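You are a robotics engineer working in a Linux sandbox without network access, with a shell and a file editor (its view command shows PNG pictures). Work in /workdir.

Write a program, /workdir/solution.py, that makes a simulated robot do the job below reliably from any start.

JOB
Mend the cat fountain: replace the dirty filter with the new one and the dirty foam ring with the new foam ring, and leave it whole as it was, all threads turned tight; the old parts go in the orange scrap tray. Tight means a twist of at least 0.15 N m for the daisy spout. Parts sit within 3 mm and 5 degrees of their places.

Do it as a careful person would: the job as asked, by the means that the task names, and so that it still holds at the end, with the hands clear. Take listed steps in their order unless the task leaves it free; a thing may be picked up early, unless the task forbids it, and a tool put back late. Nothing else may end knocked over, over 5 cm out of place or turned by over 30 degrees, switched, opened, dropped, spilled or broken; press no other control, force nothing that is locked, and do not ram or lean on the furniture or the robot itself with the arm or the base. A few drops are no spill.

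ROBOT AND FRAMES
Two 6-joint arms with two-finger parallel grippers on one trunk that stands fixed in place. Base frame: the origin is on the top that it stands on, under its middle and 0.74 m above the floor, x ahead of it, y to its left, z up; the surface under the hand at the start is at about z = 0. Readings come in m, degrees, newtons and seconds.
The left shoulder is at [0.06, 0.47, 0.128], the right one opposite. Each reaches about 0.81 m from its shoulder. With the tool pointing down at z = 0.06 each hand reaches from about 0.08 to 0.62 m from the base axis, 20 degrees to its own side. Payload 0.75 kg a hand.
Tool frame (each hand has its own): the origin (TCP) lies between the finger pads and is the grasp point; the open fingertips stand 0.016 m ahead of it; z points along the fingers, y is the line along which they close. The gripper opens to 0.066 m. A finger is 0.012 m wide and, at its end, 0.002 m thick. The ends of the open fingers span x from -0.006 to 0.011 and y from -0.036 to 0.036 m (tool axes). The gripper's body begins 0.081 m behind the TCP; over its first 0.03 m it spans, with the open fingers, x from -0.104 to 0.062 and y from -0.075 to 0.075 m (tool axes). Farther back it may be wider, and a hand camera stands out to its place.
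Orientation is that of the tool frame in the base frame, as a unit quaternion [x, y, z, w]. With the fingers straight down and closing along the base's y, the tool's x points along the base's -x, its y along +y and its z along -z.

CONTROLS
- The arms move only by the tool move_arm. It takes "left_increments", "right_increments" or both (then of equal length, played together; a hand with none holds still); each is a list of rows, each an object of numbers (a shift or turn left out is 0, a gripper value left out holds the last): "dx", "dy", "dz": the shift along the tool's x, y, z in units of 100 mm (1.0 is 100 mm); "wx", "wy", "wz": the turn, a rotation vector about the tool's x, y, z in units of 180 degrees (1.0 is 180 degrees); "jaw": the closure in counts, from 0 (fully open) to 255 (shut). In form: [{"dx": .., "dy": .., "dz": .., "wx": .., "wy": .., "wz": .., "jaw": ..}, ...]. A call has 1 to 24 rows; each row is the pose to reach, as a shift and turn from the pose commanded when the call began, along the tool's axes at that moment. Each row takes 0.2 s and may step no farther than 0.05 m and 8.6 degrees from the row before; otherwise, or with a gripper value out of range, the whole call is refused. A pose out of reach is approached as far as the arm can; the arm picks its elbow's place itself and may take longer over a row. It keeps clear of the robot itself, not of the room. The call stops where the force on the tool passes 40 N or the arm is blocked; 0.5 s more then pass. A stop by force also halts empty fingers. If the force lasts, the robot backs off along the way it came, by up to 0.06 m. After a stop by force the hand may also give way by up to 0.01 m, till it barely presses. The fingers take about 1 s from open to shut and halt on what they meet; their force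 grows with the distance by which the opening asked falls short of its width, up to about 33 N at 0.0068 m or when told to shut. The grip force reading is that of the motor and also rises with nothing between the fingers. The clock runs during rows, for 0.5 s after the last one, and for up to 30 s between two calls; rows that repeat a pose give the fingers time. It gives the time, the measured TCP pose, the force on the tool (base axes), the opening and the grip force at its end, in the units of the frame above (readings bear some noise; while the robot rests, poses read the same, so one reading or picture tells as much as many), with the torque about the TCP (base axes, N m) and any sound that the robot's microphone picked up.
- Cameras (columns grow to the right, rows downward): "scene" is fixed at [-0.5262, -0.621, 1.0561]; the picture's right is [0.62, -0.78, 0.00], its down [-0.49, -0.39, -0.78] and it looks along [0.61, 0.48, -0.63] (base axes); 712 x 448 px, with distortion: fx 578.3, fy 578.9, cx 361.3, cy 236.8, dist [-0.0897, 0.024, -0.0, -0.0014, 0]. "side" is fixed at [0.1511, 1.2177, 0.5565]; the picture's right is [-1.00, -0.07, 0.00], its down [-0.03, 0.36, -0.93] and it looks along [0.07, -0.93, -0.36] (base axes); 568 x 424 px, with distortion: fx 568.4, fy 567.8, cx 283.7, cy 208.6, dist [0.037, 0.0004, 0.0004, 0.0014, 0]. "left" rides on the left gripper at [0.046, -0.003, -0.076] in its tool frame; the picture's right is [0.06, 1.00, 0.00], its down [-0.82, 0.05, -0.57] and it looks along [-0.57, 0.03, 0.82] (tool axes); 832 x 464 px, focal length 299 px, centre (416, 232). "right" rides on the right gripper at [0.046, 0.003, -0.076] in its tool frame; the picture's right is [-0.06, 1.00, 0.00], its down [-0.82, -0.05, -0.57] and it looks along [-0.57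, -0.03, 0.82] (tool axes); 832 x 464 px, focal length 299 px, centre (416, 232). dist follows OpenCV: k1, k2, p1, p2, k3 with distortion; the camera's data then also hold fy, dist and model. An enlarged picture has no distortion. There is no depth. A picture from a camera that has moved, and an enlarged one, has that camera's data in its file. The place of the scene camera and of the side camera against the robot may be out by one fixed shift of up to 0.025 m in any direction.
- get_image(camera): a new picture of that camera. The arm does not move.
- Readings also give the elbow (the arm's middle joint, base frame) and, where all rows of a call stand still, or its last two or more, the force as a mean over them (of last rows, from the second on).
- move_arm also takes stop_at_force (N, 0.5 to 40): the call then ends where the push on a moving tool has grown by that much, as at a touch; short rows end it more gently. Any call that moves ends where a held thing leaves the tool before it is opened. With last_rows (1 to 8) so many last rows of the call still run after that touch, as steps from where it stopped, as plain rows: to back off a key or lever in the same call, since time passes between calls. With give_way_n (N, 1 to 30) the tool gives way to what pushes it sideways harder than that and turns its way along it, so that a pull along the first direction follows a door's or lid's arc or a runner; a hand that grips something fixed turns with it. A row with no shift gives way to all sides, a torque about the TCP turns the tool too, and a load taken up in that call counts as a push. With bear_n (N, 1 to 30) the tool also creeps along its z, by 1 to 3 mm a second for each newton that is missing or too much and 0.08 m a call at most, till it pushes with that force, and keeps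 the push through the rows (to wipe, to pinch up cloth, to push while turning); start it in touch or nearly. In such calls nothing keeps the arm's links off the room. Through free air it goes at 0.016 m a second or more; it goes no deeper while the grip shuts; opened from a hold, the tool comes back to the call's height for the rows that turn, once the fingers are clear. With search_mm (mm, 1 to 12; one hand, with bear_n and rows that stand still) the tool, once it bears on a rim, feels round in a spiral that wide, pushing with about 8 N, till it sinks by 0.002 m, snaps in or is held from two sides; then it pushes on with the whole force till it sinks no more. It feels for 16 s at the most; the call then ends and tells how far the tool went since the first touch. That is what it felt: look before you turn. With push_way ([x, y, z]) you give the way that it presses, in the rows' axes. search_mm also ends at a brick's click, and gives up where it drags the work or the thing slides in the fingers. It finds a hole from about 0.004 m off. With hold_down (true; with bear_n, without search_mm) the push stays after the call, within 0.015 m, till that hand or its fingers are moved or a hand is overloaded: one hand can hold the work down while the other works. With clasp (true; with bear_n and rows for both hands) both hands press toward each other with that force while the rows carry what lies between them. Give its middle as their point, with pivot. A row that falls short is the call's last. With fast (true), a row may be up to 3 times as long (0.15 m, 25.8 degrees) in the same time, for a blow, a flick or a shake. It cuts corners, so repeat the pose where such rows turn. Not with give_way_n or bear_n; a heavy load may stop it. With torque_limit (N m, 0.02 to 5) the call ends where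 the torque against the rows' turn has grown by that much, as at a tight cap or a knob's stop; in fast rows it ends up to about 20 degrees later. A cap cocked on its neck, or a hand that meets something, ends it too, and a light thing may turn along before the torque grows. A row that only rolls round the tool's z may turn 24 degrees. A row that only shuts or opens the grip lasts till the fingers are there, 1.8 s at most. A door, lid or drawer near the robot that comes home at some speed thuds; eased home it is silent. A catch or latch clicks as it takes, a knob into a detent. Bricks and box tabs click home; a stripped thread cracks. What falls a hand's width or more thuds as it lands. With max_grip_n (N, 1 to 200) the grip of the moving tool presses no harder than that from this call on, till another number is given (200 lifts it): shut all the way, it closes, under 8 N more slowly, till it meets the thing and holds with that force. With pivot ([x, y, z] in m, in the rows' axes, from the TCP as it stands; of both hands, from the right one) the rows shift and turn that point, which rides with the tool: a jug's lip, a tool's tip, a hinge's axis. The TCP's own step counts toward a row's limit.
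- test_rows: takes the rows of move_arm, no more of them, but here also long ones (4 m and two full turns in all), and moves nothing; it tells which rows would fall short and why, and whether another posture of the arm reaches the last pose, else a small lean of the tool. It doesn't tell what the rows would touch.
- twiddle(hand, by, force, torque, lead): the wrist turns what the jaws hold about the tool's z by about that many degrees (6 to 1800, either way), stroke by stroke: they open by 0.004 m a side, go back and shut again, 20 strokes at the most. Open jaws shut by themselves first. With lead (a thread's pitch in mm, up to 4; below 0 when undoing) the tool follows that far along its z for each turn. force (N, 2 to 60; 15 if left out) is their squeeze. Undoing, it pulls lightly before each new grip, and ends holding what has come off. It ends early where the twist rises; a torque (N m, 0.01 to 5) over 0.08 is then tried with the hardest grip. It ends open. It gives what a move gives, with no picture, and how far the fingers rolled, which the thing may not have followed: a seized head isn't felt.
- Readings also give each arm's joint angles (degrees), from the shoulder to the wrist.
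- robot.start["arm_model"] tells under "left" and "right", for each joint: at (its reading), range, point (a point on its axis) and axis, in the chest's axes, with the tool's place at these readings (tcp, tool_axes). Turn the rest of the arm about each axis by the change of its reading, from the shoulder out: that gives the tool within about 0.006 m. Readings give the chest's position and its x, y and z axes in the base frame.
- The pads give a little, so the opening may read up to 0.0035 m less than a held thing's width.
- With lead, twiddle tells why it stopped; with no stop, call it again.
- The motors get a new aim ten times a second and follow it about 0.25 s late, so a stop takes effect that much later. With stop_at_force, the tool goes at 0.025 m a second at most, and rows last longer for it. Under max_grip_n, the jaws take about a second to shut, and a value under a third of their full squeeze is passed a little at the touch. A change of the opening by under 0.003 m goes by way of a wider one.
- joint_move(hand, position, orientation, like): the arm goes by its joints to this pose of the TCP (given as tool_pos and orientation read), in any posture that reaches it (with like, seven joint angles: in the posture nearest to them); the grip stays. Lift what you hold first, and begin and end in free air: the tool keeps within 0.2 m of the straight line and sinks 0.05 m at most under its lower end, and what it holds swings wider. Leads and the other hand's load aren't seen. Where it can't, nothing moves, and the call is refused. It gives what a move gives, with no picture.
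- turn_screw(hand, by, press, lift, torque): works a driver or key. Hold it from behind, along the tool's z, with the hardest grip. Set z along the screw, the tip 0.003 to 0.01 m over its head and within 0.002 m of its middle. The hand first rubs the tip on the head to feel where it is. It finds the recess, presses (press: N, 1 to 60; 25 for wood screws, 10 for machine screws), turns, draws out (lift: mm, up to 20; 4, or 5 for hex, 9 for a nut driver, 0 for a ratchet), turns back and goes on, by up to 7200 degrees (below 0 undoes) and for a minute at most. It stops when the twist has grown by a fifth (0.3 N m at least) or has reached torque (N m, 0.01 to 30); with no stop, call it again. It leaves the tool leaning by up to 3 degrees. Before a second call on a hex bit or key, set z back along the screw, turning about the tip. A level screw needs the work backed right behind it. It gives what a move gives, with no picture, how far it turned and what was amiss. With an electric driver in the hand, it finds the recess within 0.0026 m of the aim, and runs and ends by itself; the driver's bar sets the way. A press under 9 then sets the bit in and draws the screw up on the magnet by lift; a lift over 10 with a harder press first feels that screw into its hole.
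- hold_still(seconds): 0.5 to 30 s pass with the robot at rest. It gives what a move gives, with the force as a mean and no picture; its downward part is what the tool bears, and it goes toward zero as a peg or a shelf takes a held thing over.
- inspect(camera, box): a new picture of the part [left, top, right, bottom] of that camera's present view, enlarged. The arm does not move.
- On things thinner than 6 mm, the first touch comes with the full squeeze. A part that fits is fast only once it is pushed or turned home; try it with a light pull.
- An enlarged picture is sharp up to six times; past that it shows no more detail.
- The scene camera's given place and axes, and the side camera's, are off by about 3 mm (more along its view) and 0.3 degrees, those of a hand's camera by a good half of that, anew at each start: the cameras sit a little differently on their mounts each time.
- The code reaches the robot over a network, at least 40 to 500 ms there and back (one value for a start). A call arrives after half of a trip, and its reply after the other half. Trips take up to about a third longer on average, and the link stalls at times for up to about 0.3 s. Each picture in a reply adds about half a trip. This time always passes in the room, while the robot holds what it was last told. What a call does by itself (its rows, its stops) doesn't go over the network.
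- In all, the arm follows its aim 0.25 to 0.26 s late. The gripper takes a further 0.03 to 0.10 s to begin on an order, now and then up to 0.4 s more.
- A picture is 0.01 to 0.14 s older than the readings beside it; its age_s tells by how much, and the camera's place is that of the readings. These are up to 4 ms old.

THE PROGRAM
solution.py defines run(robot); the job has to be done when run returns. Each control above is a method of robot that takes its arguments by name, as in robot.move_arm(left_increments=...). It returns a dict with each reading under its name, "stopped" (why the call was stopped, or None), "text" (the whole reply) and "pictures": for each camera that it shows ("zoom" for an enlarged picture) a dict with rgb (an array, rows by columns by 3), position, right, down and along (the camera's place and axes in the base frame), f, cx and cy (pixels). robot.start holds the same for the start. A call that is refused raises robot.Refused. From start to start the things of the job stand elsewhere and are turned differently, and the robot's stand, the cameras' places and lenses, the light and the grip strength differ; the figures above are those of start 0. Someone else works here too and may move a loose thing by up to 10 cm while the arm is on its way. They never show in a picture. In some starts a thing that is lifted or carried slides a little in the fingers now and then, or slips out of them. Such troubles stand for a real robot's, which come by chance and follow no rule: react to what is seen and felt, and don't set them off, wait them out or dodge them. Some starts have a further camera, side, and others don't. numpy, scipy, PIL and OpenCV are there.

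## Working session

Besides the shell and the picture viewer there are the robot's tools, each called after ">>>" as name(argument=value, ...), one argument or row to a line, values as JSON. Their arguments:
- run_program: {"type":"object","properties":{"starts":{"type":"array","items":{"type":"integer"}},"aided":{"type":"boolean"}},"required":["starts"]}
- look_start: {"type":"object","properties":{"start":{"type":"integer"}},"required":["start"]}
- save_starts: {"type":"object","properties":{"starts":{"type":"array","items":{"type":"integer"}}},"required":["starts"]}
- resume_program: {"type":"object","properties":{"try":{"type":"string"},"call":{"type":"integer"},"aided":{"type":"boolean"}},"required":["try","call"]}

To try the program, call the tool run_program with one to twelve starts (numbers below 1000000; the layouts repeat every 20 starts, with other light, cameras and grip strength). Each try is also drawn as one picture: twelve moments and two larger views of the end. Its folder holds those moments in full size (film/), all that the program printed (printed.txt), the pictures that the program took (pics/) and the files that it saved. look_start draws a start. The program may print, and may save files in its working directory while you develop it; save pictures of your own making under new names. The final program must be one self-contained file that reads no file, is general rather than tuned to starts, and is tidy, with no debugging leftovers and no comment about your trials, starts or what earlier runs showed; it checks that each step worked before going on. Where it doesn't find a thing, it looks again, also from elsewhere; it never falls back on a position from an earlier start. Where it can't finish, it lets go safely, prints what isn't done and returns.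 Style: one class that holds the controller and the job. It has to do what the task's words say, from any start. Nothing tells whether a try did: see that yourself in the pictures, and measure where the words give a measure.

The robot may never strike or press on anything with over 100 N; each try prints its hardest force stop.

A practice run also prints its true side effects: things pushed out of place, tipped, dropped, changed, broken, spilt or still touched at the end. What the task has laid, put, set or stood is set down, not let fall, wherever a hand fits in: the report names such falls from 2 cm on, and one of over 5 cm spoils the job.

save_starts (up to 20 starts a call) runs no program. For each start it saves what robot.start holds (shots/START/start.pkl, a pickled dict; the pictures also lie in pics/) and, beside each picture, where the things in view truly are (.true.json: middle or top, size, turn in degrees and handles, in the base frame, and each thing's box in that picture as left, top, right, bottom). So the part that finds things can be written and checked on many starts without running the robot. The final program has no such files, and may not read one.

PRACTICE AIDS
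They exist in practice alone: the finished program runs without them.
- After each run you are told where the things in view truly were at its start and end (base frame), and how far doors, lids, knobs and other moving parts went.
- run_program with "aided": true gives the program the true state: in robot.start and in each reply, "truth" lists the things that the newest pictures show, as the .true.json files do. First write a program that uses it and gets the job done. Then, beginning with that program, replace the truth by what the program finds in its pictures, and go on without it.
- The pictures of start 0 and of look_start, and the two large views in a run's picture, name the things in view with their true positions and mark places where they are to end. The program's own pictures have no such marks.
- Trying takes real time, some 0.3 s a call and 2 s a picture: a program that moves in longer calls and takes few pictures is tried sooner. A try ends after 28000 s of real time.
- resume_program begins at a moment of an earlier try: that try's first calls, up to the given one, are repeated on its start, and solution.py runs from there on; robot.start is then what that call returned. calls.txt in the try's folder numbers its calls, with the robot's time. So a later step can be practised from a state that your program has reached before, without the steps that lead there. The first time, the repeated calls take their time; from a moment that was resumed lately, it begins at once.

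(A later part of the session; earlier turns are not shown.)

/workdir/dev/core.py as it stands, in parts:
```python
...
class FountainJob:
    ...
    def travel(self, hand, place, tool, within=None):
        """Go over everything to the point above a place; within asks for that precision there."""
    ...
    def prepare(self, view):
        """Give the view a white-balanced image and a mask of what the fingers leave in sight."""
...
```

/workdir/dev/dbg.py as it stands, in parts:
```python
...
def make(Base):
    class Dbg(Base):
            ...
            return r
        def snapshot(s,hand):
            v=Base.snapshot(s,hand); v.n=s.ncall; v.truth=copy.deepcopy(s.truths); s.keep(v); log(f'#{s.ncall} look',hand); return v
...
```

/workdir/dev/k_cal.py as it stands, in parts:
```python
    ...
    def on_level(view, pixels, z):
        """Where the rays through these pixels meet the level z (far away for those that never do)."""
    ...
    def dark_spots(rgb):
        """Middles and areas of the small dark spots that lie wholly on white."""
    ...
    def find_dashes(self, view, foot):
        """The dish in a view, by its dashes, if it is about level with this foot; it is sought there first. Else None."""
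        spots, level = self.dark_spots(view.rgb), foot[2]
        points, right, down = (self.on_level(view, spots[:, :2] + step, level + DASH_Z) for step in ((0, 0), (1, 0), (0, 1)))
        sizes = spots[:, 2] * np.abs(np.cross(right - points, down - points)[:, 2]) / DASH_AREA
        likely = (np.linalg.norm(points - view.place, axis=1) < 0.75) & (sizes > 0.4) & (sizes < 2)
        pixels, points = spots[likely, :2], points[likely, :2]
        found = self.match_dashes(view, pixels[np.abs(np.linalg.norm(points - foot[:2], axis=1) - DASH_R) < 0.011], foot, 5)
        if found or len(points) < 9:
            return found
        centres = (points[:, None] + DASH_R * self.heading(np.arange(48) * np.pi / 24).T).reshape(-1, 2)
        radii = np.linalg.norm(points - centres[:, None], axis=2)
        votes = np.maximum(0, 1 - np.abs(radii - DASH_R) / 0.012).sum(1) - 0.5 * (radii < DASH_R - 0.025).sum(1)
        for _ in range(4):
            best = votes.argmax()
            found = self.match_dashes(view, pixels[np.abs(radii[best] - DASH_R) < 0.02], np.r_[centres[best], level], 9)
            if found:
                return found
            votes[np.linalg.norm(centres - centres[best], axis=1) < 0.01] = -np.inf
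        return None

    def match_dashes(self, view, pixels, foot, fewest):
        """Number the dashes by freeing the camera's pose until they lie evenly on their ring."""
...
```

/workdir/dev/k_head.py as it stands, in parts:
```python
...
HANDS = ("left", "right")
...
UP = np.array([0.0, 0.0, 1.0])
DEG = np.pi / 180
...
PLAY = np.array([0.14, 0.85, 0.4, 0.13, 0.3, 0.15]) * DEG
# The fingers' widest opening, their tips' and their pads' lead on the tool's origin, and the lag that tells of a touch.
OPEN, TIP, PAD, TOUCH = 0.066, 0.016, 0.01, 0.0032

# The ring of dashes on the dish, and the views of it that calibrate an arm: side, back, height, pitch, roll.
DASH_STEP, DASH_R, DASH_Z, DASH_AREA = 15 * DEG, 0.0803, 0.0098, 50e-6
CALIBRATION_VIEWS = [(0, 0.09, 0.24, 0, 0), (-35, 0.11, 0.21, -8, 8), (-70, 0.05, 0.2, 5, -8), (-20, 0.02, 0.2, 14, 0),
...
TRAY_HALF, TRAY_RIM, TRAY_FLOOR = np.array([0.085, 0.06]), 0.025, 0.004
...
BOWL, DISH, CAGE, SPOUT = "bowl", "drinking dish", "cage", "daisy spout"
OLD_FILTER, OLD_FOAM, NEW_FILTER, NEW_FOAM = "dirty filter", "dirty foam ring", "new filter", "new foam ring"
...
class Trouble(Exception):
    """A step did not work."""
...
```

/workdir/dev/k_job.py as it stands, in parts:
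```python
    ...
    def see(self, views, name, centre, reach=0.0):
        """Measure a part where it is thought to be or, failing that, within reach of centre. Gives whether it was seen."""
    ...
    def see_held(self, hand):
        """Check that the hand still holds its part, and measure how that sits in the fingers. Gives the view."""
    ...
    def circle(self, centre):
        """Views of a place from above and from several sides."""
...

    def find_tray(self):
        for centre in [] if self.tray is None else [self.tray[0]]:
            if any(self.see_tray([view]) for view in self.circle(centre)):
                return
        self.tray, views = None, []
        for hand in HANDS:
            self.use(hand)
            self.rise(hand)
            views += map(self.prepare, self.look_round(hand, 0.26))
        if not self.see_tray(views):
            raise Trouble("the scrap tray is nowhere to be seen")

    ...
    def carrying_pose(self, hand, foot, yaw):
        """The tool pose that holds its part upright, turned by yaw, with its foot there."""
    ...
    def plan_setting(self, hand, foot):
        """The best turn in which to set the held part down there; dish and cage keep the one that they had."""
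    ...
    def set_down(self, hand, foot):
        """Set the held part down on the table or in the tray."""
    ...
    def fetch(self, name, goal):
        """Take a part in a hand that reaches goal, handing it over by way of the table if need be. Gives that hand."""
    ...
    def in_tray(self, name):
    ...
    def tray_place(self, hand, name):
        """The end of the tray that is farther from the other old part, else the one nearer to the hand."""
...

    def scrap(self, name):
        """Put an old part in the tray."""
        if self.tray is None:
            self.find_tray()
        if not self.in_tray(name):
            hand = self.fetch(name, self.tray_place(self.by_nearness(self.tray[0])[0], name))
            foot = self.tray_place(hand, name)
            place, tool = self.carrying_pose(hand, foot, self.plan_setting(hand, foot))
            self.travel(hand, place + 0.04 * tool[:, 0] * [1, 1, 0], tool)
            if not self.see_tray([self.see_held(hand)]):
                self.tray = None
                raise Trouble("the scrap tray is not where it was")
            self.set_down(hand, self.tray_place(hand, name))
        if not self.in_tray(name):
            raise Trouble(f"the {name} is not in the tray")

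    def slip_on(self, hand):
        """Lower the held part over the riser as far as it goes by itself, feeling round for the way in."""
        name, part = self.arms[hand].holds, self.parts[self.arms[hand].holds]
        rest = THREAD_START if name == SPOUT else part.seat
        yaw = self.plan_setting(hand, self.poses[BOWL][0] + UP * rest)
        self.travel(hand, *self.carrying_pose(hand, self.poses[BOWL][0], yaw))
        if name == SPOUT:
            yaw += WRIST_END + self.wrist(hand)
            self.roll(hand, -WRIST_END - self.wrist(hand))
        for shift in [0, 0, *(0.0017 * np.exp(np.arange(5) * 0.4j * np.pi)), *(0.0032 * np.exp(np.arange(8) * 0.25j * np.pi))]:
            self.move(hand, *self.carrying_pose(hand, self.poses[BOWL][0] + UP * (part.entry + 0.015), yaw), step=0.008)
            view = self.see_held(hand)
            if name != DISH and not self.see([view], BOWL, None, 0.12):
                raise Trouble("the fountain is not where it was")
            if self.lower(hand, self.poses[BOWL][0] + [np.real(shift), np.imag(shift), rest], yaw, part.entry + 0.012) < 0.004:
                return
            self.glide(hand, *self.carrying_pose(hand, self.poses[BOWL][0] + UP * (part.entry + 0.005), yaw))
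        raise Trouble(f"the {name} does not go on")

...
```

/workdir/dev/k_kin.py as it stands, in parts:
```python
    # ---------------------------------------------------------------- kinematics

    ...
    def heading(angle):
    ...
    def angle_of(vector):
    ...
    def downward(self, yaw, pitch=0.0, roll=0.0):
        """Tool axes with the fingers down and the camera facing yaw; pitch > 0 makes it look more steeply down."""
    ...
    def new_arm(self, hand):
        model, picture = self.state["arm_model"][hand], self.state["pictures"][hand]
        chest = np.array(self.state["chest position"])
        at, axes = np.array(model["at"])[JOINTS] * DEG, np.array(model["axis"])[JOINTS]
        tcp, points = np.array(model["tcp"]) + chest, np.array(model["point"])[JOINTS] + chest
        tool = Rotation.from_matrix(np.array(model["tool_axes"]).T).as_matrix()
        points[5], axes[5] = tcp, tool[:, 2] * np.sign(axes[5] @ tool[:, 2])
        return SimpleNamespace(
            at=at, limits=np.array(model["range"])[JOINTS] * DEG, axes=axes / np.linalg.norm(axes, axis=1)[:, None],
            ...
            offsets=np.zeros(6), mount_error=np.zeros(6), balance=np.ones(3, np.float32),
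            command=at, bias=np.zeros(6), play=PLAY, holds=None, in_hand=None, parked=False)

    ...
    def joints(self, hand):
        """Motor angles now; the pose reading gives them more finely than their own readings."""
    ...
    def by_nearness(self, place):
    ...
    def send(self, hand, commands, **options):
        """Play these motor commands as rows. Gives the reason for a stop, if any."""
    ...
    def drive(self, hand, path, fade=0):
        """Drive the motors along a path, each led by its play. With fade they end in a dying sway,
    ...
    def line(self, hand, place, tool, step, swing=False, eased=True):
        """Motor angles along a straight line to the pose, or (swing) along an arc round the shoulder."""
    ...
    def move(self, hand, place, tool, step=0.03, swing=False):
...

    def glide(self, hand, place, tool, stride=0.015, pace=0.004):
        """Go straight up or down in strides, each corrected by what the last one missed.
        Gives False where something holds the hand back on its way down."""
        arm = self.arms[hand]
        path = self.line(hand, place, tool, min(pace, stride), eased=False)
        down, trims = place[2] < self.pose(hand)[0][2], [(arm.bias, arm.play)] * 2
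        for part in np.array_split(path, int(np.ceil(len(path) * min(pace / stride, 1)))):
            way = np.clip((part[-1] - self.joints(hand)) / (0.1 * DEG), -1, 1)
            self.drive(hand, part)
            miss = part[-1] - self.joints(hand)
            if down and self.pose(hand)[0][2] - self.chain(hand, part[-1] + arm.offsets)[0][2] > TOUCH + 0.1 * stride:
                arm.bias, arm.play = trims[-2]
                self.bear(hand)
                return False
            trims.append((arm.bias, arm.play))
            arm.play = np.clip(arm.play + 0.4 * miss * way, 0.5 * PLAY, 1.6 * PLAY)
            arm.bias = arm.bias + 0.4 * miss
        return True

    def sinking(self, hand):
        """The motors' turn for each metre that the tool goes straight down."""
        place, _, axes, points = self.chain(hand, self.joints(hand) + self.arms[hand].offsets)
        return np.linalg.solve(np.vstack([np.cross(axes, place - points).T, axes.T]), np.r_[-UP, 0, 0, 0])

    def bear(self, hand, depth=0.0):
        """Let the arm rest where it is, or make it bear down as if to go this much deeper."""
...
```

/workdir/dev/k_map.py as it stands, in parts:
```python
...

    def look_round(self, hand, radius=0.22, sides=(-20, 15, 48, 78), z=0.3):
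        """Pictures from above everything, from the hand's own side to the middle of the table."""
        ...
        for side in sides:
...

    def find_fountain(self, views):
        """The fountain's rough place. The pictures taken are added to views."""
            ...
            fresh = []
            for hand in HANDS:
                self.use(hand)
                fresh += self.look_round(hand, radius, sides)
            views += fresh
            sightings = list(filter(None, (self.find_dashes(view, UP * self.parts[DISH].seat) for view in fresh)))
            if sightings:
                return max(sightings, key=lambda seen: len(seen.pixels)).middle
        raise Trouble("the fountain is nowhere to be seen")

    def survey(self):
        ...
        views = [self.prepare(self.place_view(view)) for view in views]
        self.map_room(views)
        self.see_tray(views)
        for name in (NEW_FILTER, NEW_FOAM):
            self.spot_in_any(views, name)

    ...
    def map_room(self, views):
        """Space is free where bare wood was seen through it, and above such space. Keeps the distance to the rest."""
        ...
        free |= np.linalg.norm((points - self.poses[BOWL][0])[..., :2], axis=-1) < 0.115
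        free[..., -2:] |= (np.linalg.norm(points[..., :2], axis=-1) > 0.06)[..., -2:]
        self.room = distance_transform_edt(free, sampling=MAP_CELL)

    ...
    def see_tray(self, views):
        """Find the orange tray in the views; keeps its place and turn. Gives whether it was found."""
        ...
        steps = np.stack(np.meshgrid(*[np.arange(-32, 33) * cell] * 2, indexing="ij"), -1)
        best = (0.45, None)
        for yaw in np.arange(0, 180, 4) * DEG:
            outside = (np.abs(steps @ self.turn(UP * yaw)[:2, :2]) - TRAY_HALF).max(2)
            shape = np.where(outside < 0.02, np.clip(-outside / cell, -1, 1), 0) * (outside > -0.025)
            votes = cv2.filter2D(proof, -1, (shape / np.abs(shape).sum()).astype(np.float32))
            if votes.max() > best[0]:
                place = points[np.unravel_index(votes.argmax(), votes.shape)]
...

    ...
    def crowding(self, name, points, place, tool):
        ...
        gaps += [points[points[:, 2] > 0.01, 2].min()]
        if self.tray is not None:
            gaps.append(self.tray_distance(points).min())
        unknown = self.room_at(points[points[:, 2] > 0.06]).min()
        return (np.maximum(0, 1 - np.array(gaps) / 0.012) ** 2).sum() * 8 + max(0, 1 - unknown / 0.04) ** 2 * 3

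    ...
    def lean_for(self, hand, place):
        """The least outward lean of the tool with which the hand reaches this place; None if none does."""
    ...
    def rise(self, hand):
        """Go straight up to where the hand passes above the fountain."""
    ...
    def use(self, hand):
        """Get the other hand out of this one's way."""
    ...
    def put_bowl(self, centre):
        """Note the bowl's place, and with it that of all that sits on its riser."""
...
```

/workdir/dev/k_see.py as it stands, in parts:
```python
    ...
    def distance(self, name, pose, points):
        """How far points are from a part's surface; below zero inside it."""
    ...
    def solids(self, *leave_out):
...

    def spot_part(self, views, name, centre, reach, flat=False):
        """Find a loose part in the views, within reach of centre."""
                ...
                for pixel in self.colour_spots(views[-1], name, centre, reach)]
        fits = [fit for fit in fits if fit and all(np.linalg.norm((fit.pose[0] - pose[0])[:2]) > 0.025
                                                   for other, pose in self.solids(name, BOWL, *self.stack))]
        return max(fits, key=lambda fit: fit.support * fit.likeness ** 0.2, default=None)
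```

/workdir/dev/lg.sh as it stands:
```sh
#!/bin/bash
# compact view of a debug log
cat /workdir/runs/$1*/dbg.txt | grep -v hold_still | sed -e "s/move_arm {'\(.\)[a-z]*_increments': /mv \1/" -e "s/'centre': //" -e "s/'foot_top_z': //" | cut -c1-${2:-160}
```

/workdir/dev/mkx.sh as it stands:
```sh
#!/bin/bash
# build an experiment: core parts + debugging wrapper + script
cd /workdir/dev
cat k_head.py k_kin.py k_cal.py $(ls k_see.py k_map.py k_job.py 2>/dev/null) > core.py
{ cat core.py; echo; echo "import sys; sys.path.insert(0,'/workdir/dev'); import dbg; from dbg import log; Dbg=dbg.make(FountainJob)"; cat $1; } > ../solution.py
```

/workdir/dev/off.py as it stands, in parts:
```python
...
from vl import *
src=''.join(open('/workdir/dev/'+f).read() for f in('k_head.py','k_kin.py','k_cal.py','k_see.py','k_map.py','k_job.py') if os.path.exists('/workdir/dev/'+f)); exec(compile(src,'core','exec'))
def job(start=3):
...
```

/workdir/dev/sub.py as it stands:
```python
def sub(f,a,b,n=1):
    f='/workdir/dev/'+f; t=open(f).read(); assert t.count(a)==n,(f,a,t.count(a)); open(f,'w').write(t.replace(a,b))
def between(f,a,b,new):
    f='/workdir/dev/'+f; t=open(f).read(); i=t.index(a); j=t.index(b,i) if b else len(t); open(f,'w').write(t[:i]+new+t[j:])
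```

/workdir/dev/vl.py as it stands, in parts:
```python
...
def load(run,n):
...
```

View /workdir/my/f.png

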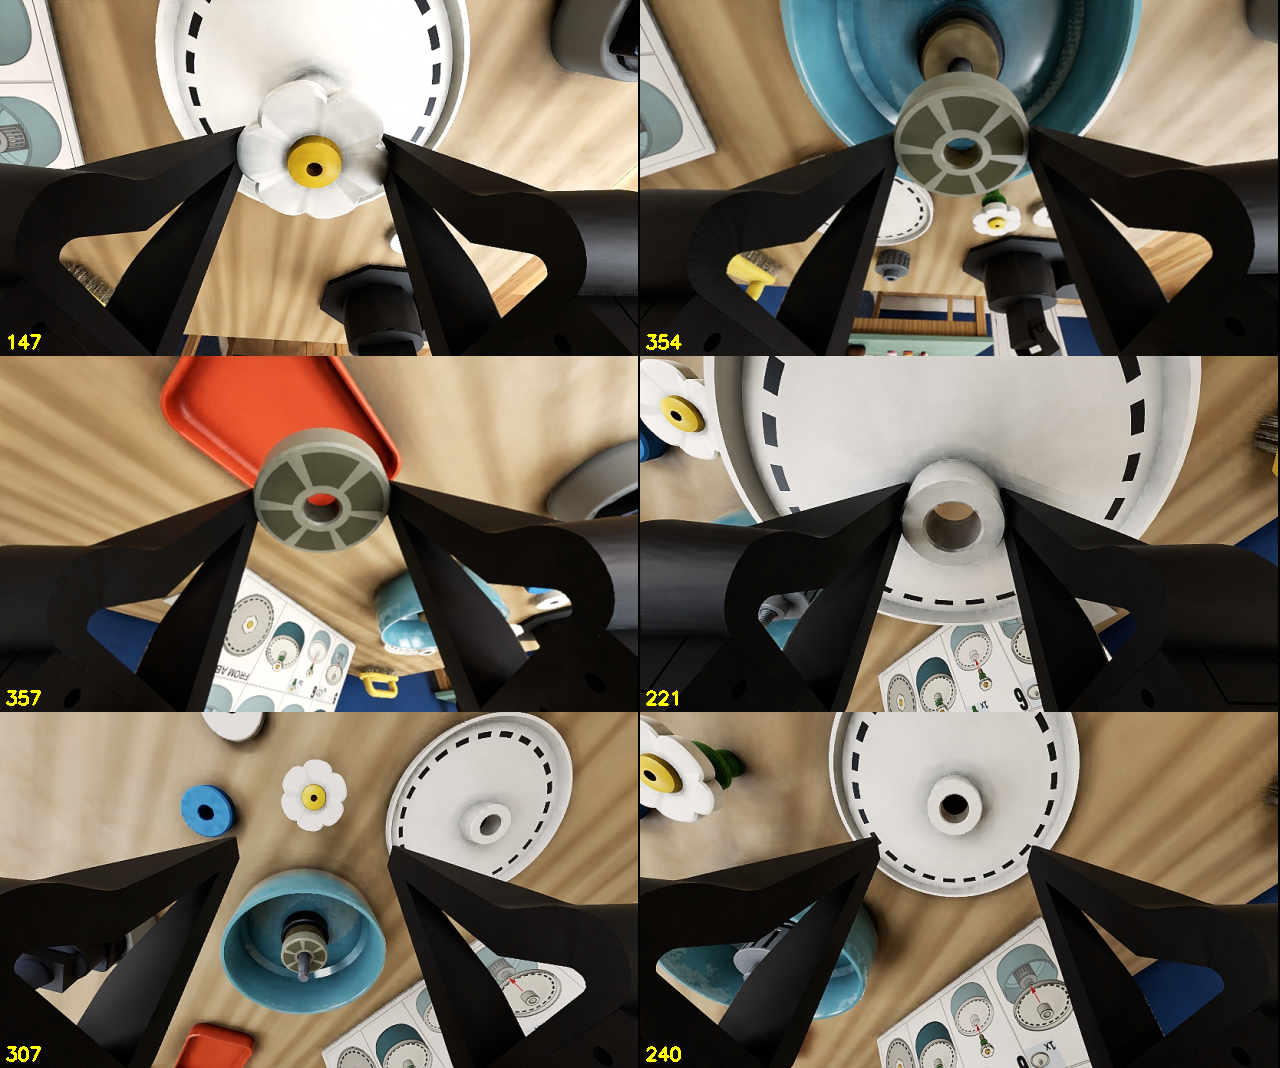

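```bash
cd /workdir/dev; python3 - <<'E'
from off import *
s=job(3); s.__dict__.update(pickle.load(open('/workdir/runs/019_start3/ck78.pkl','rb')))
v=s.prepare(load('020',147)); sp=s.dark_spots(v.rgb); P=[s.on_level(v,sp[:,:2]+k,0.074) for k in((0,0),(1,0),(0,1))]
print(np.c_[sp,sp[:,2]*abs(np.cross(P[1]-P[0],P[2]-P[0])[:,2])/DASH_AREA,np.linalg.norm(P[0][:,:2]-[.2303,.098],axis=1)])
g=cv2.cvtColor(v.rgb,cv2.COLOR_RGB2GRAY); print(g[50,225:275]); print(g[50,545:600])
E
```

```text
[[253.9113  32.5268 391.       1.2564   0.0804]
 [565.1484  48.9016 338.       1.1785   0.0797]
 [247.364   80.4652 301.       1.2261   0.0805]
 [568.2623  95.6631 262.       1.1588   0.0797]
 [407.0641  93.5962  49.       0.214    0.0184]
 [391.2673  99.9496  55.       0.2484   0.0179]
 [ 70.4971 118.5121  44.       0.2191   0.1723]
 [253.0978 125.0264 229.       1.1844   0.0805]
 [560.3916 137.9276 202.       1.1271   0.0796]
 [ 81.465  153.3736  22.       0.1336   0.1785]
 [337.8668 157.0754  43.       0.2676   0.0416]
 [ 35.8155 178.3786   7.       0.0494   0.2151]
 [ 88.9939 182.4809  10.       0.0724   0.187 ]
 [334.699  243.0421  43.       0.4679   0.088 ]]
[212 217 188 198 198 198 200 200 204 209 210 212 215 217 218 222 225 228 227 229 232 233 232 233 234 234 236 239 255 255 163  45 255 235 234 232 233 234 234 232 232 231 231 234 233 234 233 234 233
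 232]
[255 255 255 255 255 255 255 255 255 255 255 255 254 255 255  26  53  59  58  58  58  59  58  59  57  52  24 255 255 255 254 253 253 249 242 237 230 225 217 211 203 197 199 191  89 106 116 122 125
 129 135 141 146 151 156]
```

```bash
cd /workdir/dev; python3 - <<'E'
from sub import *
sub('k_head.py',"0.0098, 50e-6","0.0098, 58e-6")
between('k_cal.py',"        likely = (np.linalg.norm(points - view.place","        centres = (points",'''        likely = (np.linalg.norm(points - view.place, axis=1) < 0.75) & (sizes > 0.35) & (sizes < 1.8)
        pixels, points, sizes = spots[likely, :2], points[likely, :2], sizes[likely]
        on_ring = np.abs(np.linalg.norm(points - foot[:2], axis=1) - DASH_R) < 0.011
        for leeway in (0.3, 0.15, 0.8):
            found = self.match_dashes(view, pixels[on_ring & (np.abs(sizes - 1) < leeway)], foot, 5)
            if found:
                return found
        if len(points) < 9:
            return None
''')
sub('k_head.py',"and the lag that tells of a touch.\nOPEN, TIP, PAD, TOUCH = 0.066, 0.016, 0.01, 0.0032","and the push that tells of a touch.\nOPEN, TIP, PAD, TOUCH = 0.066, 0.016, 0.01, 5.0")
sub('k_kin.py',"play=PLAY, holds","play=PLAY, drags=[7.0], holds")
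between('k_kin.py',"    def glide(","    def sinking(",'''    def glide(self, hand, place, tool, stride=0.015, pace=0.004):
        """Go straight up or down in strides, each corrected by what the last one missed.
        Gives False where the push on its way down outgrows the joints' own drag."""
        arm = self.arms[hand]
        path = self.line(hand, place, tool, min(pace, stride), eased=False)
        down, trims = place[2] < self.pose(hand)[0][2], [(arm.bias, arm.play)] * 2
        for part in np.array_split(path, int(np.ceil(len(path) * min(pace / stride, 1)))) + [path[-1:]] * 2:
            way, height = np.clip((part[-1] - self.joints(hand)) / (0.1 * DEG), -1, 1), self.pose(hand)[0][2]
            if (height - place[2]) * (1 if down else -1) < 0.0012:
                break
            self.drive(hand, part)
            miss, push = part[-1] - self.joints(hand), self.state[hand + "_ft_force"][2]
            if down and push > np.median(arm.drags[-9:]) + TOUCH and miss @ self.sinking(hand) > 0:
                arm.bias, arm.play = trims[-2]
                self.bear(hand)
                return False
            if height - self.pose(hand)[0][2] > 0.7 * stride:
                arm.drags.append(push)
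            trims.append((arm.bias, arm.play))
            arm.play = np.clip(arm.play + 0.4 * miss * way, 0.5 * PLAY, 1.6 * PLAY)
            arm.bias = arm.bias + 0.4 * miss
        return True

''')
# tray
sub('k_map.py',"        best = (0.45, None)\n","        best = (0.22, None)\n")
sub('k_map.py','''            votes = cv2.filter2D(proof, -1, (shape / np.abs(shape).sum()).astype(np.float32))
''','''            shape = (shape / np.abs(shape).sum()).astype(np.float32)
            votes = 2 * cv2.filter2D(proof, -1, shape) - cv2.filter2D(np.abs(proof), -1, np.abs(shape))
            votes *= cv2.filter2D(np.maximum(proof, 0), -1, np.maximum(shape, 0)) > 0.14
''')
sub('k_map.py','''        self.map_room(views)
        self.see_tray(views)
''','''        self.see_tray(views)
        self.map_room(views)
''')
sub('k_map.py','''        free[..., -2:] |=''','''        if self.tray is not None:
            free |= (np.abs((points - self.tray[0]) @ self.tray[1])[..., :2] < TRAY_HALF + 0.025).all(-1)
        free[..., -2:] |=''')
sub('k_job.py',"place + 0.04 * tool[:, 0]","place + 0.06 * tool[:, 0]")
# look round also close to the shoulder
between('k_map.py',"    def look_round(","    def find_fountain(",'''    def look_round(self, hand, radius=0.22, sides=(-20, 15, 48, 78), pitch=0.0):
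        """Pictures from above everything, from the hand's own side to the middle of the table."""
        shoulder = self.arms[hand].shoulder
        for side in sides:
            yaw = -np.sign(shoulder[1]) * side * DEG
            place = np.r_[shoulder + (radius + 0.001 * abs(side)) * self.heading(yaw), 0.3]
            self.move(hand, place, self.downward(yaw, (pitch - 0.25 * abs(side)) * DEG), step=0.04, swing=True)
            yield self.snapshot(hand)

    def look_all_over(self):
        """Views of the whole table, as far as the hands reach."""
        for radius, pitch in ((0.2, 30), (0.24, 0)):
            for hand in self.by_nearness(self.poses[BOWL][0]):
                self.use(hand)
                self.rise(hand)
                yield from map(self.prepare, self.look_round(hand, radius, (90, 55, 20, -20), pitch))

''')
sub('k_job.py','''        for hand in HANDS:
            self.use(hand)
            self.rise(hand)
            for view in self.look_round(hand):
                if self.see([self.prepare(view)], name, view.place, 0.4):
                    return
        raise Trouble(f"the {name} is nowhere to be seen")
''','''        if not any(self.see([view], name, view.place, 0.4) for view in self.look_all_over()):
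            raise Trouble(f"the {name} is nowhere to be seen")
''')
between('k_job.py',"    def find_tray(","    # ------",'''    def find_tray(self):
        if self.tray is None or not any(self.see_tray([view]) for view in self.circle(self.tray[0])):
            self.tray = None
            if not self.see_tray(list(self.look_all_over())):
                raise Trouble("the scrap tray is nowhere to be seen")

''')
sub('k_job.py','''                self.tray = None
                raise Trouble("the scrap tray is not where it was")
''','''                self.find_tray()
                if self.lean_for(hand, self.tray_place(hand, name)) is None:
                    raise Trouble("the scrap tray has gone out of this hand's reach")
''')
sub('k_see.py','''        fits = [fit for fit in fits if fit and all(np.linalg.norm((fit.pose[0] - pose[0])[:2]) > 0.025
                                                   for other, pose in self.solids(name, BOWL, *self.stack))]
''','''        fits = [fit for fit in fits if fit and self.has_room(name, fit.pose)]
''')
sub('k_see.py','''    def spot_part(''','''    def has_room(self, name, pose):
        """Whether a part could lie so, without being inside another."""
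        part = self.parts[name]
        points = pose[0] + np.vstack([part.patch - UP * depth for depth in (0.003, 0.008)]) @ pose[1].T
        return all(np.mean(self.distance(other, place, points) < 0.001) < (0.4 if other == BOWL else 0.12)
                   for other, place in self.solids(name))

    def spot_part(''')
sub('dbg.py',"            ex={k:v","            if h and 'left_tool_pos' in r:\n                s.h_=h\n            ex={k:v")
sub('dbg.py',"        def snapshot(s,hand):",'''        def send(s,h,commands,**o):
            q0=s.joints(h); r=Base.send(s,h,commands,**o); a=s.arms[h]
            pickle.dump((s.ncall,h,q0,a.command,s.joints(h),a.bias,a.play,s.state[h+'_ft_force'],s.state[h+'_moment'],len(commands),a.holds,r),open('dyn.pkl','ab')); return r
        def snapshot(s,hand):''')
sub('dbg.py',"            if h and 'left_tool_pos' in r:\n                s.h_=h\n","")
E
python3 - <<'E'
from off import *
s=job(3); s.__dict__.update(pickle.load(open('/workdir/runs/020_start3/ck307.pkl','rb')))
v=s.prepare(load('020',147)); print(s.find_dashes(v,np.array([.2303,.098,.064])).pose)
v=s.prepare(load('020',357)); s.poses[OLD_FILTER]=(np.array([.1802,-.2637,.119]),np.eye(3)); del s.poses[NEW_FILTER]; print(s.see_tray([v]),s.tray)
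for n in(387,389,354,307,240,382):
    s.tray=(np.array([.21,-.26,.004]),np.eye(3)); print(n,s.see_tray([s.prepare(load('020',n))]),s.tray[0],s.angle_of(s.tray[1][:,0])/DEG)
s.put_bowl(s.poses[BOWL][0]); v=s.prepare(load('020',307)); print(s.spot_part([v],NEW_FILTER,s.poses[BOWL][0],.16))
E
./mkx.sh x13.py
```

```text
(array([0.2305, 0.0981, 0.0637]), array([[ 1.    , -0.    , -0.0089],
       [-0.    ,  1.    , -0.0028],
       [ 0.0089,  0.0028,  1.    ]]))
True (array([ 0.21 , -0.26 ,  0.004]), array([[-0.1045, -0.9945,  0.    ],
       [ 0.9945, -0.1045,  0.    ],
       [ 0.    ,  0.    ,  1.    ]]))
387 False [ 0.21  -0.26   0.004] 0.0
389 False [ 0.21  -0.26   0.004] 0.0
354 False [ 0.21  -0.26   0.004] 0.0
307 True [ 0.21  -0.232  0.004] 92.0
240 False [ 0.21  -0.26   0.004] 0.0
382 False [ 0.21  -0.26   0.004] 0.0
namespace(pose=(array([0.2237, 0.112 , 0.0598]), array([[ 0.9992,  0.0033, -0.0402],
       [ 0.0033,  0.9869,  0.1614],
       [ 0.0402, -0.1614,  0.9861]])), support=np.float64(0.5151685001132287), count=92, likeness=np.float64(0.3837282782502134))
```

```bash
cd /workdir/dev; python3 - <<'E'
from sub import *
sub('k_see.py','''        return all(np.mean(self.distance(other, place, points) < 0.001) < (0.4 if other == BOWL else 0.12)
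                   for other, place in self.solids(name))
''','''        return (np.linalg.norm((pose[0] - self.poses[BOWL][0])[:2]) > part.radius
                and all(np.mean(self.distance(other, place, points) < 0.001) < (0.4 if other == BOWL else 0.12)
                        for other, place in self.solids(name)))
''')
between('k_job.py',"    def scrap(","    def slip_on(",'''    def scrap(self, name):
        """Put an old part in the tray."""
        if self.tray is None:
            self.find_tray()
        if not self.in_tray(name):
            hand = self.fetch(name, self.tray_place(self.by_nearness(self.tray[0])[0], name))
            for _ in range(3):
                foot, before = self.tray_place(hand, name), self.tray[0]
                place, tool = self.carrying_pose(hand, foot, self.plan_setting(hand, foot))
                self.travel(hand, place + 0.06 * tool[:, 0] * [1, 1, 0], tool)
                if not self.see_tray([self.see_held(hand)]):
                    self.find_tray()
                if np.linalg.norm(self.tray[0] - before) < 0.015:
                    break
            self.set_down(hand, self.tray_place(hand, name))
        if not self.in_tray(name):
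            raise Trouble(f"the {name} is not in the tray")

''')
E
./mkx.sh x13.py; python3 - <<'E'
import pickle
d=pickle.load(open('/workdir/runs/020_start3/ck298.pkl','rb'))
for a in d['arms'].values(): a.drags=[7.0]
d['room']=d['room']
pickle.dump(d,open('/workdir/dev/ck.pkl','wb'))
E
echo /workdir/dev/ck.pkl > resume.txt
```

```text
(no output)
```

>>> resume_program(
  try="020_start3",
  call=298,
  aided=true,
)

```text
start 3: the program ran to its end; ended at 1315 s after 563 calls; force stops 0; side effects: none; picture: runs/021_start3/film.png
truly, at the start (base frame, m): cat fountain middle [0.238, 0.094, 0.047], turned -87.0 degrees; new foam ring middle [0.076, 0.19, 0.009], turned -86.0 degrees; new filter middle [0.068, 0.289, 0.007], turned -86.0 degrees; drinking dish middle [0.238, 0.094, 0.084], turned -87.0 degrees; daisy spout middle [0.238, 0.094, 0.111], turned -87.0 degrees; orange scrap tray top [0.21, -0.26, 0.004], turned -90.0 degrees; leaflet middle [0.54, 0.017, 0.133], turned -102.0 degrees; orange scrap tray middle [0.21, -0.26, 0.013], turned -90.0 degrees; small scrubbing brush middle [0.579, 0.503, 0.042], turned -75.0 degrees
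truly, at the end (base frame, m): cat fountain middle [0.231, 0.098, 0.047], turned 49.0 degrees; new foam ring middle [0.23, 0.099, 0.039], turned -140.0 degrees; new filter middle [0.23, 0.098, 0.055], turned -107.0 degrees; drinking dish middle [0.231, 0.098, 0.084], turned 50.0 degrees; daisy spout middle [0.231, 0.098, 0.111], turned 79.0 degrees; dirty filter middle [0.215, -0.228, 0.011], turned 26.0 degrees; dirty foam ring middle [0.215, -0.291, 0.013], turned 78.0 degrees; orange scrap tray top [0.211, -0.258, 0.004], turned -90.0 degrees; orange scrap tray middle [0.211, -0.258, 0.013], turned -90.0 degrees; watering can middle [0.59, -0.46, 0.106], turned -90.0 degrees; small scrubbing brush middle [0.579, 0.503, 0.042], turned -75.0 degrees
Trying again: something lies where the dirty filter was to go.
Trying again: the new filter is no longer under the hand.
```

```bash
cd /workdir/dev; ./lg.sh 021_start3 170 | grep -v '^#' | grep -v 'glide True\|in_hand\|^  fit\|^> pick\|^> release\|CHECK' | head -190
```

```text
@ STEP 4 find the new parts #298 t=475 cpu=1
> search new filter t=475
  ~ see True new filter [157.9 248.7   4. ] lean 0.0 err [ 89.9 -40.3   4. ] true tilt 0 yaw -86.0
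@ STEP 5 scrap the dirty filter #307 t=491 cpu=3
> approach right dirty filter t=491
  easiest right dirty filter [230.  98.  68.] yaw 73 z [ 0.05  0.17 -0.98] crowd 0.00
  ~ see True dirty filter [226.8  95.2  48. ] lean 0.0 err [-8.2  0.2  0. ] true tilt 0 yaw 65.0
  glide False [ 0.9 -0.2  1.4]
  ~ held dirty filter [227.5  95.7 116.9] lean 1.2 err [-8.5  0.7 -1.1] true tilt 0 yaw 64.0
  easiest right dirty filter [ 205. -231.   26.] yaw 53 z [ 0.09  0.14 -0.99] crowd 4.17
  ~ held dirty filter [ 168.5 -278.5  117.3] lean 2.1 err [-1.5  1.5  3.3] true tilt 1 yaw 44.0
  ~ tray True (array([ 0.21 , -0.26 ,  0.004]), 96) [0.21, -0.26, 0.013] -90.0
> set_down right t=535
  easiest right dirty filter [ 207. -226.   26.] yaw -267 z [-0.02  0.16 -0.99] crowd 4.23
  ~ held dirty filter [ 206.9 -226.5  117. ] lean 0.8 err [-3.1  1.5  1. ] true tilt 0 yaw 83.0
  glide False [-0.8  0.1 16.5]
  LOWER 10.5
@ TROUBLE in set_down #344 Trouble('something lies where the dirty filter was to go')
@ RETRY
> set_down right t=551
  easiest right dirty filter [281. -71.  22.] yaw 53 z [ 0.09  0.15 -0.99] crowd 0.22
  ~ held dirty filter [280.8 -69.1 112.8] lean 0.8 err [-5.2  2.9 -0.2] true tilt 1 yaw 36.0
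  glide False [1.3 1.5 4.6]
  LOWER -1.4
  ~ see True dirty filter [282.8 -69.5  -1.8] lean 0.2 err [-4.2  3.5 -1.8] true tilt 0 yaw 36.0
> approach right dirty filter t=582
  easiest right dirty filter [284. -68.  17.] yaw 61 z [ 0.  0. -1.] crowd 0.00
  ~ see True dirty filter [282.5 -70.   -2.7] lean 0.2 err [-4.5  3.  -2.7] true tilt 0 yaw 36.0
  ~ see True dirty filter [282.  -69.6  -2.3] lean 0.7 err [-5.   3.4 -2.3] true tilt 0 yaw 36.0
  ~ held dirty filter [283.3 -70.4 119.5] lean 2.0 err [-4.7  2.6 -1.5] true tilt 0 yaw 36.0
  easiest right dirty filter [ 207. -226.   21.] yaw 61 z [-0.03 -0.02 -1.  ] crowd 4.34
  ~ held dirty filter [ 179.2 -278.8  123.5] lean 1.3 err [-1.8  1.2  1.5] true tilt 1 yaw 36.0
  ~ tray True (array([ 0.21 , -0.26 ,  0.004]), 88) [0.21, -0.26, 0.013] -90.0
> set_down right t=609
  easiest right dirty filter [ 212. -226.   21.] yaw 51 z [-0.03 -0.02 -1.  ] crowd 4.47
  ~ held dirty filter [ 211.3 -227.1  117.6] lean 0.6 err [-1.7  1.9  1.6] true tilt 2 yaw 26.0
  glide False [0.9 1.8 5.2]
  LOWER -0.8
  ~ see True dirty filter [ 213.4 -225.7    3.4] lean 0.1 err [-1.6  2.3 -0.6] true tilt 0 yaw 26.0
@ STEP 6 scrap the dirty foam ring #410 t=634 cpu=12
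> approach right dirty foam ring t=634
  easiest right dirty foam ring [227.  95.  52.] yaw 74 z [ 0.05  0.17 -0.98] crowd 2.88
  ~ see True dirty foam ring [226.8  95.3  30. ] lean 0.0 err [-9.2  0.3  0. ] true tilt 0 yaw 64.0
  ~ held dirty foam ring [226.1  97.2 117.1] lean 0.4 err [-7.9  1.2 -1.9] true tilt 0 yaw 64.0
  easiest right dirty foam ring [ 209. -298.   22.] yaw 84 z [ 0.01  0.16 -0.99] crowd 4.52
  ~ held dirty foam ring [ 202.6 -351.9  122.1] lean 1.6 err [-0.4  0.1  2.1] true tilt 2 yaw 74.0
  ~ tray False (array([ 0.21 , -0.26 ,  0.004]), 88) [0.211, -0.258, 0.013] -90.0
> find_tray t=677
  ~ tray False (array([ 0.21 , -0.26 ,  0.004]), 88) [0.211, -0.258, 0.013] -90.0
  ~ tray False (array([ 0.21 , -0.26 ,  0.004]), 88) [0.211, -0.258, 0.013] -90.0
  ~ tray False (array([ 0.21 , -0.26 ,  0.004]), 88) [0.211, -0.258, 0.013] -90.0
  ~ tray False (array([ 0.21 , -0.26 ,  0.004]), 88) [0.211, -0.258, 0.013] -90.0
  ~ tray False (array([ 0.21 , -0.26 ,  0.004]), 88) [0.211, -0.258, 0.013] -90.0
  ~ tray True (array([ 0.21 , -0.256,  0.004]), 92) [0.211, -0.258, 0.013] -90.0
> set_down right t=781
  easiest right dirty foam ring [ 212. -293.   22.] yaw -266 z [-0.01  0.17 -0.98] crowd 4.62
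  ~ held dirty foam ring [ 210.7 -287.1  111.8] lean 6.0 err [-1.3 -0.1  3.8] true tilt 6 yaw 78.0
  glide False [1.5 2.1 5.9]
  LOWER -0.1
  ~ see True dirty foam ring [ 212.5 -288.3    0.2] lean 0.2 err [-2.5  2.7 -3.8] true tilt 0 yaw 78.0
@ STEP 7 clear the bowl #515 t=816 cpu=30
@ STEP 8 put on the new foam ring #515 t=816 cpu=30
> approach left new foam ring t=816
  easiest left new foam ring [ 69. 190.  21.] yaw -28 z [ 0.  0. -1.] crowd 0.36
  ~ see True new foam ring [ 69.  192.4  -2. ] lean 0.7 err [-7.   2.4 -2. ] true tilt 0 yaw -86.0
  ~ see True new foam ring [ 69.5 192.4  -2.6] lean 0.6 err [-6.5  2.4 -2.6] true tilt 0 yaw -86.0
  ~ held new foam ring [ 68.3 192.7 119. ] lean 0.8 err [-6.7  2.7 -2. ] true tilt 0 yaw -86.0
> slip_on left t=847
  easiest left new foam ring [227.  95.  49.] yaw -68 z [-0.01  0.   -1.  ] crowd 4.91
  ~ held new foam ring [224.2  94.3 109.6] lean 1.8 err [-6.8  2.3 -1.4] true tilt 1 yaw -126.0
  ~ see True bowl [228.1  98.3   0. ] lean 0.0 err [-6.9  3.3  0. ] true tilt 0 yaw 65.0
  glide False [0.4 0.3 4.1]
  LOWER -1.9
> check_seated left new foam ring t=892
  ~ see True bowl [227.6  98.3   0. ] lean 0.0 err [-7.4  3.3  0. ] true tilt 0 yaw 65.0
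@ STEP 9 put on the new filter #577 t=893 cpu=34
> approach left new filter t=893
  easiest left new filter [158. 247.  23.] yaw -96 z [ 0.  0. -1.] crowd 2.77
  ~ see True new filter [ 60.5 291.4  -0.3] lean 0.3 err [-7.5  2.4 -0.3] true tilt 0 yaw -86.0
  easiest left new filter [ 65. 289.  19.] yaw -30 z [-0.3   0.17 -0.94] crowd 0.75
  ~ see True new filter [ 60.7 291.6  -1.1] lean 0.1 err [-7.3  2.6 -1.1] true tilt 0 yaw -86.0
  ~ see False new filter [ 60.7 291.6  -1.1] lean 0.1 err [-78.3 -31.4  -1.1] true tilt 0 yaw -83.0
@ TROUBLE in approach #588 Trouble('the new filter is no longer under the hand')
@ RETRY
> approach left new filter t=914
  easiest left new filter [ 65. 289.  18.] yaw -30 z [-0.3   0.17 -0.94] crowd 0.92
  ~ see True new filter [131.1 325.9  -0.2] lean 0.2 err [-7.9  2.9 -0.2] true tilt 0 yaw -83.0
  easiest left new filter [133. 321.  19.] yaw -64 z [-0.15  0.31 -0.94] crowd 0.32
  ~ see True new filter [131.2 325.1  -0.7] lean 0.2 err [-7.8  2.1 -0.7] true tilt 0 yaw -83.0
  ~ see True new filter [131.7 325.8  -0.7] lean 0.5 err [-7.3  2.8 -0.7] true tilt 0 yaw -83.0
  ~ held new filter [130.4 324.2 119.5] lean 2.5 err [-7.6  2.2 -0.5] true tilt 1 yaw -83.0
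> slip_on left t=940
  easiest left new filter [229.  94.  65.] yaw -74 z [-0.11  0.36 -0.93] crowd 1.08
  ~ held new filter [225.7  98.1 105.9] lean 2.1 err [-7.3  3.1 -0.1] true tilt 2 yaw -93.0
  ~ see True bowl [227.9  98.6   0. ] lean 0.0 err [-7.1  3.6  0. ] true tilt 0 yaw 65.0
  glide False [ 0.3 -0.2  5.3]
  LOWER -0.7
> check_seated left new filter t=977
  ~ see True bowl [227.7  98.2   0. ] lean 0.0 err [-7.3  3.2  0. ] true tilt 0 yaw 65.0
@ STEP 10 put on the cage #646 t=978 cpu=40
> approach left cage t=978
  easiest left cage [296. 487.  48.] yaw 4 z [ 0.  0. -1.] crowd 0.00
  ~ see True cage [296.5 487.6  -2.6] lean 0.6 err [-5.5  0.6 -2.6] true tilt 0 yaw 68.0
  ~ see True cage [296.8 488.6  -1.5] lean 0.9 err [-5.2  1.6 -1.5] true tilt 0 yaw 68.0
  ~ held cage [296.1 489.  113.3] lean 0.8 err [-4.9  2.   0.3] true tilt 1 yaw 68.0
> slip_on left t=1002
  easiest left cage [227.  98.  83.] yaw 4 z [-0.    0.01 -1.  ] crowd 3.13
  ~ held cage [231.8 100.  107.6] lean 1.3 err [-5.2  3.  -0.4] true tilt 1 yaw 68.0
  ~ see True bowl [228.3  97.7   0. ] lean 0.0 err [-6.7  2.7  0. ] true tilt 0 yaw 65.0
  glide False [ 0.5 -0.2  4.7]
  LOWER -1.3
> check_seated left cage t=1048
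  ~ see True bowl [227.9  97.6   0. ] lean 0.0 err [-7.1  2.6  0. ] true tilt 0 yaw 65.0
@ STEP 11 put on the drinking dish #704 t=1049 cpu=44
  ~ see True bowl [227.9  97.7   0. ] lean 0.0 err [-7.1  2.7  0. ] true tilt 0 yaw 65.0
> approach left drinking dish t=1050
  easiest left drinking dish [330. 318.  38.] yaw -29 z [ 0.  0. -1.] crowd 0.00
  dashes (16, [329.5, 318.6, 1.6], '0.5')
  ~ see True drinking dish [329.8 318.5   0. ] lean 0.0 err [-7.2  1.5  0. ] true tilt 0 yaw 65.0
  dashes (10, [329.9, 319.3, 1.4], '0.3')
  ~ see True drinking dish [330.3 319.1   0. ] lean 0.0 err [-6.7  2.1  0. ] true tilt 0 yaw 65.0
  dashes (8, [329.4, 318.4, 113.7], '0.8')
  ~ held drinking dish [329.4 318.4 113.7] lean 0.8 err [-6.6  2.4  2.7] true tilt 1 yaw 65.0
> slip_on left t=1075
  easiest left drinking dish [228.  97. 101.] yaw -29 z [-0.    0.01 -1.  ] crowd 0.00
  dashes (8, [228.3, 97.8, 107.8], '0.5')
  ~ held drinking dish [228.3  97.8 107.8] lean 0.5 err [-6.7  2.8  0.8] true tilt 1 yaw 65.0
  glide False [0.3 0.2 7. ]
  LOWER 1.0
> check_seated left drinking dish t=1110
  dashes (12, [227.9, 97.9, 64.4], '0.2')
  ~ see True bowl [228.   97.9   0. ] lean 0.0 err [-7.   2.9  0. ] true tilt 0 yaw 65.0
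  dashes (12, [227.9, 97.9, 64.4], '0.2')
@ STEP 12 put on the daisy spout #756 t=1112 cpu=48
> approach left daisy spout t=1112
  easiest left daisy spout [159. 260.  53.] yaw -65 z [ 0.  0. -1.] crowd 0.00
  ~ see True daisy spout [159.1 258.4  -1.9] lean 0.3 err [-6.9  2.4 -1.9] true tilt 0 yaw -51.0
  ~ see True daisy spout [159.6 258.3  -1.5] lean 0.3 err [-6.4  2.3 -1.5] true tilt 0 yaw -51.0
  ~ held daisy spout [157.6 257.4 121.9] lean 0.3 err [-6.4  1.4 -1.1] true tilt 1 yaw -51.0
> slip_on left t=1136
  easiest left daisy spout [227.  98. 145.] yaw -65 z [ 0. -0. -1.] crowd 0.00
  ~ held daisy spout [225.9  98.9 116.3] lean 0.4 err [-8.1  3.9 -0.7] true tilt 0 yaw 110.0
  dashes (7, [228.1, 98.2, 64.0], '0.5')
  ~ see True bowl [228.   98.2   0. ] lean 0.0 err [-7.   3.2  0. ] true tilt 0 yaw 65.0
  glide False [-0.1 -0.4  3.5]
  LOWER -2.5
> screw left t=1162
  dashes (7, [228.6, 98.2, 64.0], '0.5')
  dashes (7, [228.3, 98.3, 63.6], '0.4')
  dashes (7, [226.6, 99.1, 63.5], '0.4')
> tighten left t=1294
> check_seated left daisy spout t=1308
  dashes (13, [223.6, 100.6, 64.1], '0.2')
  ~ see True bowl [223.6 100.6   0. ] lean 0.0 err [-7.4  2.6  0. ] true tilt 0 yaw 49.0
@ DONE 1314.7 53.312991724
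   truth cat fountain {[0.231, 0.098, 0.047], 'size': [0.192, 0.192, 0.094], 'yaw': 49.0, 'tilt': 0, [0.0, 0.094]}
   truth daisy spout {[0.231, 0.098, 0.111], 'size': [0.056, 0.056, 0.059], 'yaw': 79.0, 'tilt': 0, [0.082, 0.141]}
   truth drinking dish {[0.231, 0.098, 0.084], 'size': [0.193, 0.193, 0.04], 'yaw': 50.0, 'tilt': 0, [0.064, 0.104]}
   truth filter cage {[0.23, 0.098, 0.057], 'size': [0.063, 0.063, 0.044], 'yaw': 52.0, 'tilt': 0, [0.035, 0.079]}
   truth new filter {[0.23, 0.098, 0.055], 'size': [0.056, 0.056, 0.014], 'yaw': -107.0, 'tilt': 0, [0.048, 0.062]}
   truth new foam ring {[0.23, 0.099, 0.039], 'size': [0.052, 0.052, 0.018], 'yaw': -140.0, 'tilt': 0, [0.03, 0.048]}
   truth dirty filter {[0.215, -0.228, 0.011], 'size': [0.056, 0.056, 0.014], 'yaw': 26.0, 'tilt': 0, [0.004, 0.018]}
   truth dirty foam ring {[0.215, -0.291, 0.013], 'size': [0.052, 0.052, 0.018], 'yaw': 78.0, 'tilt': 0, [0.004, 0.022]}
```

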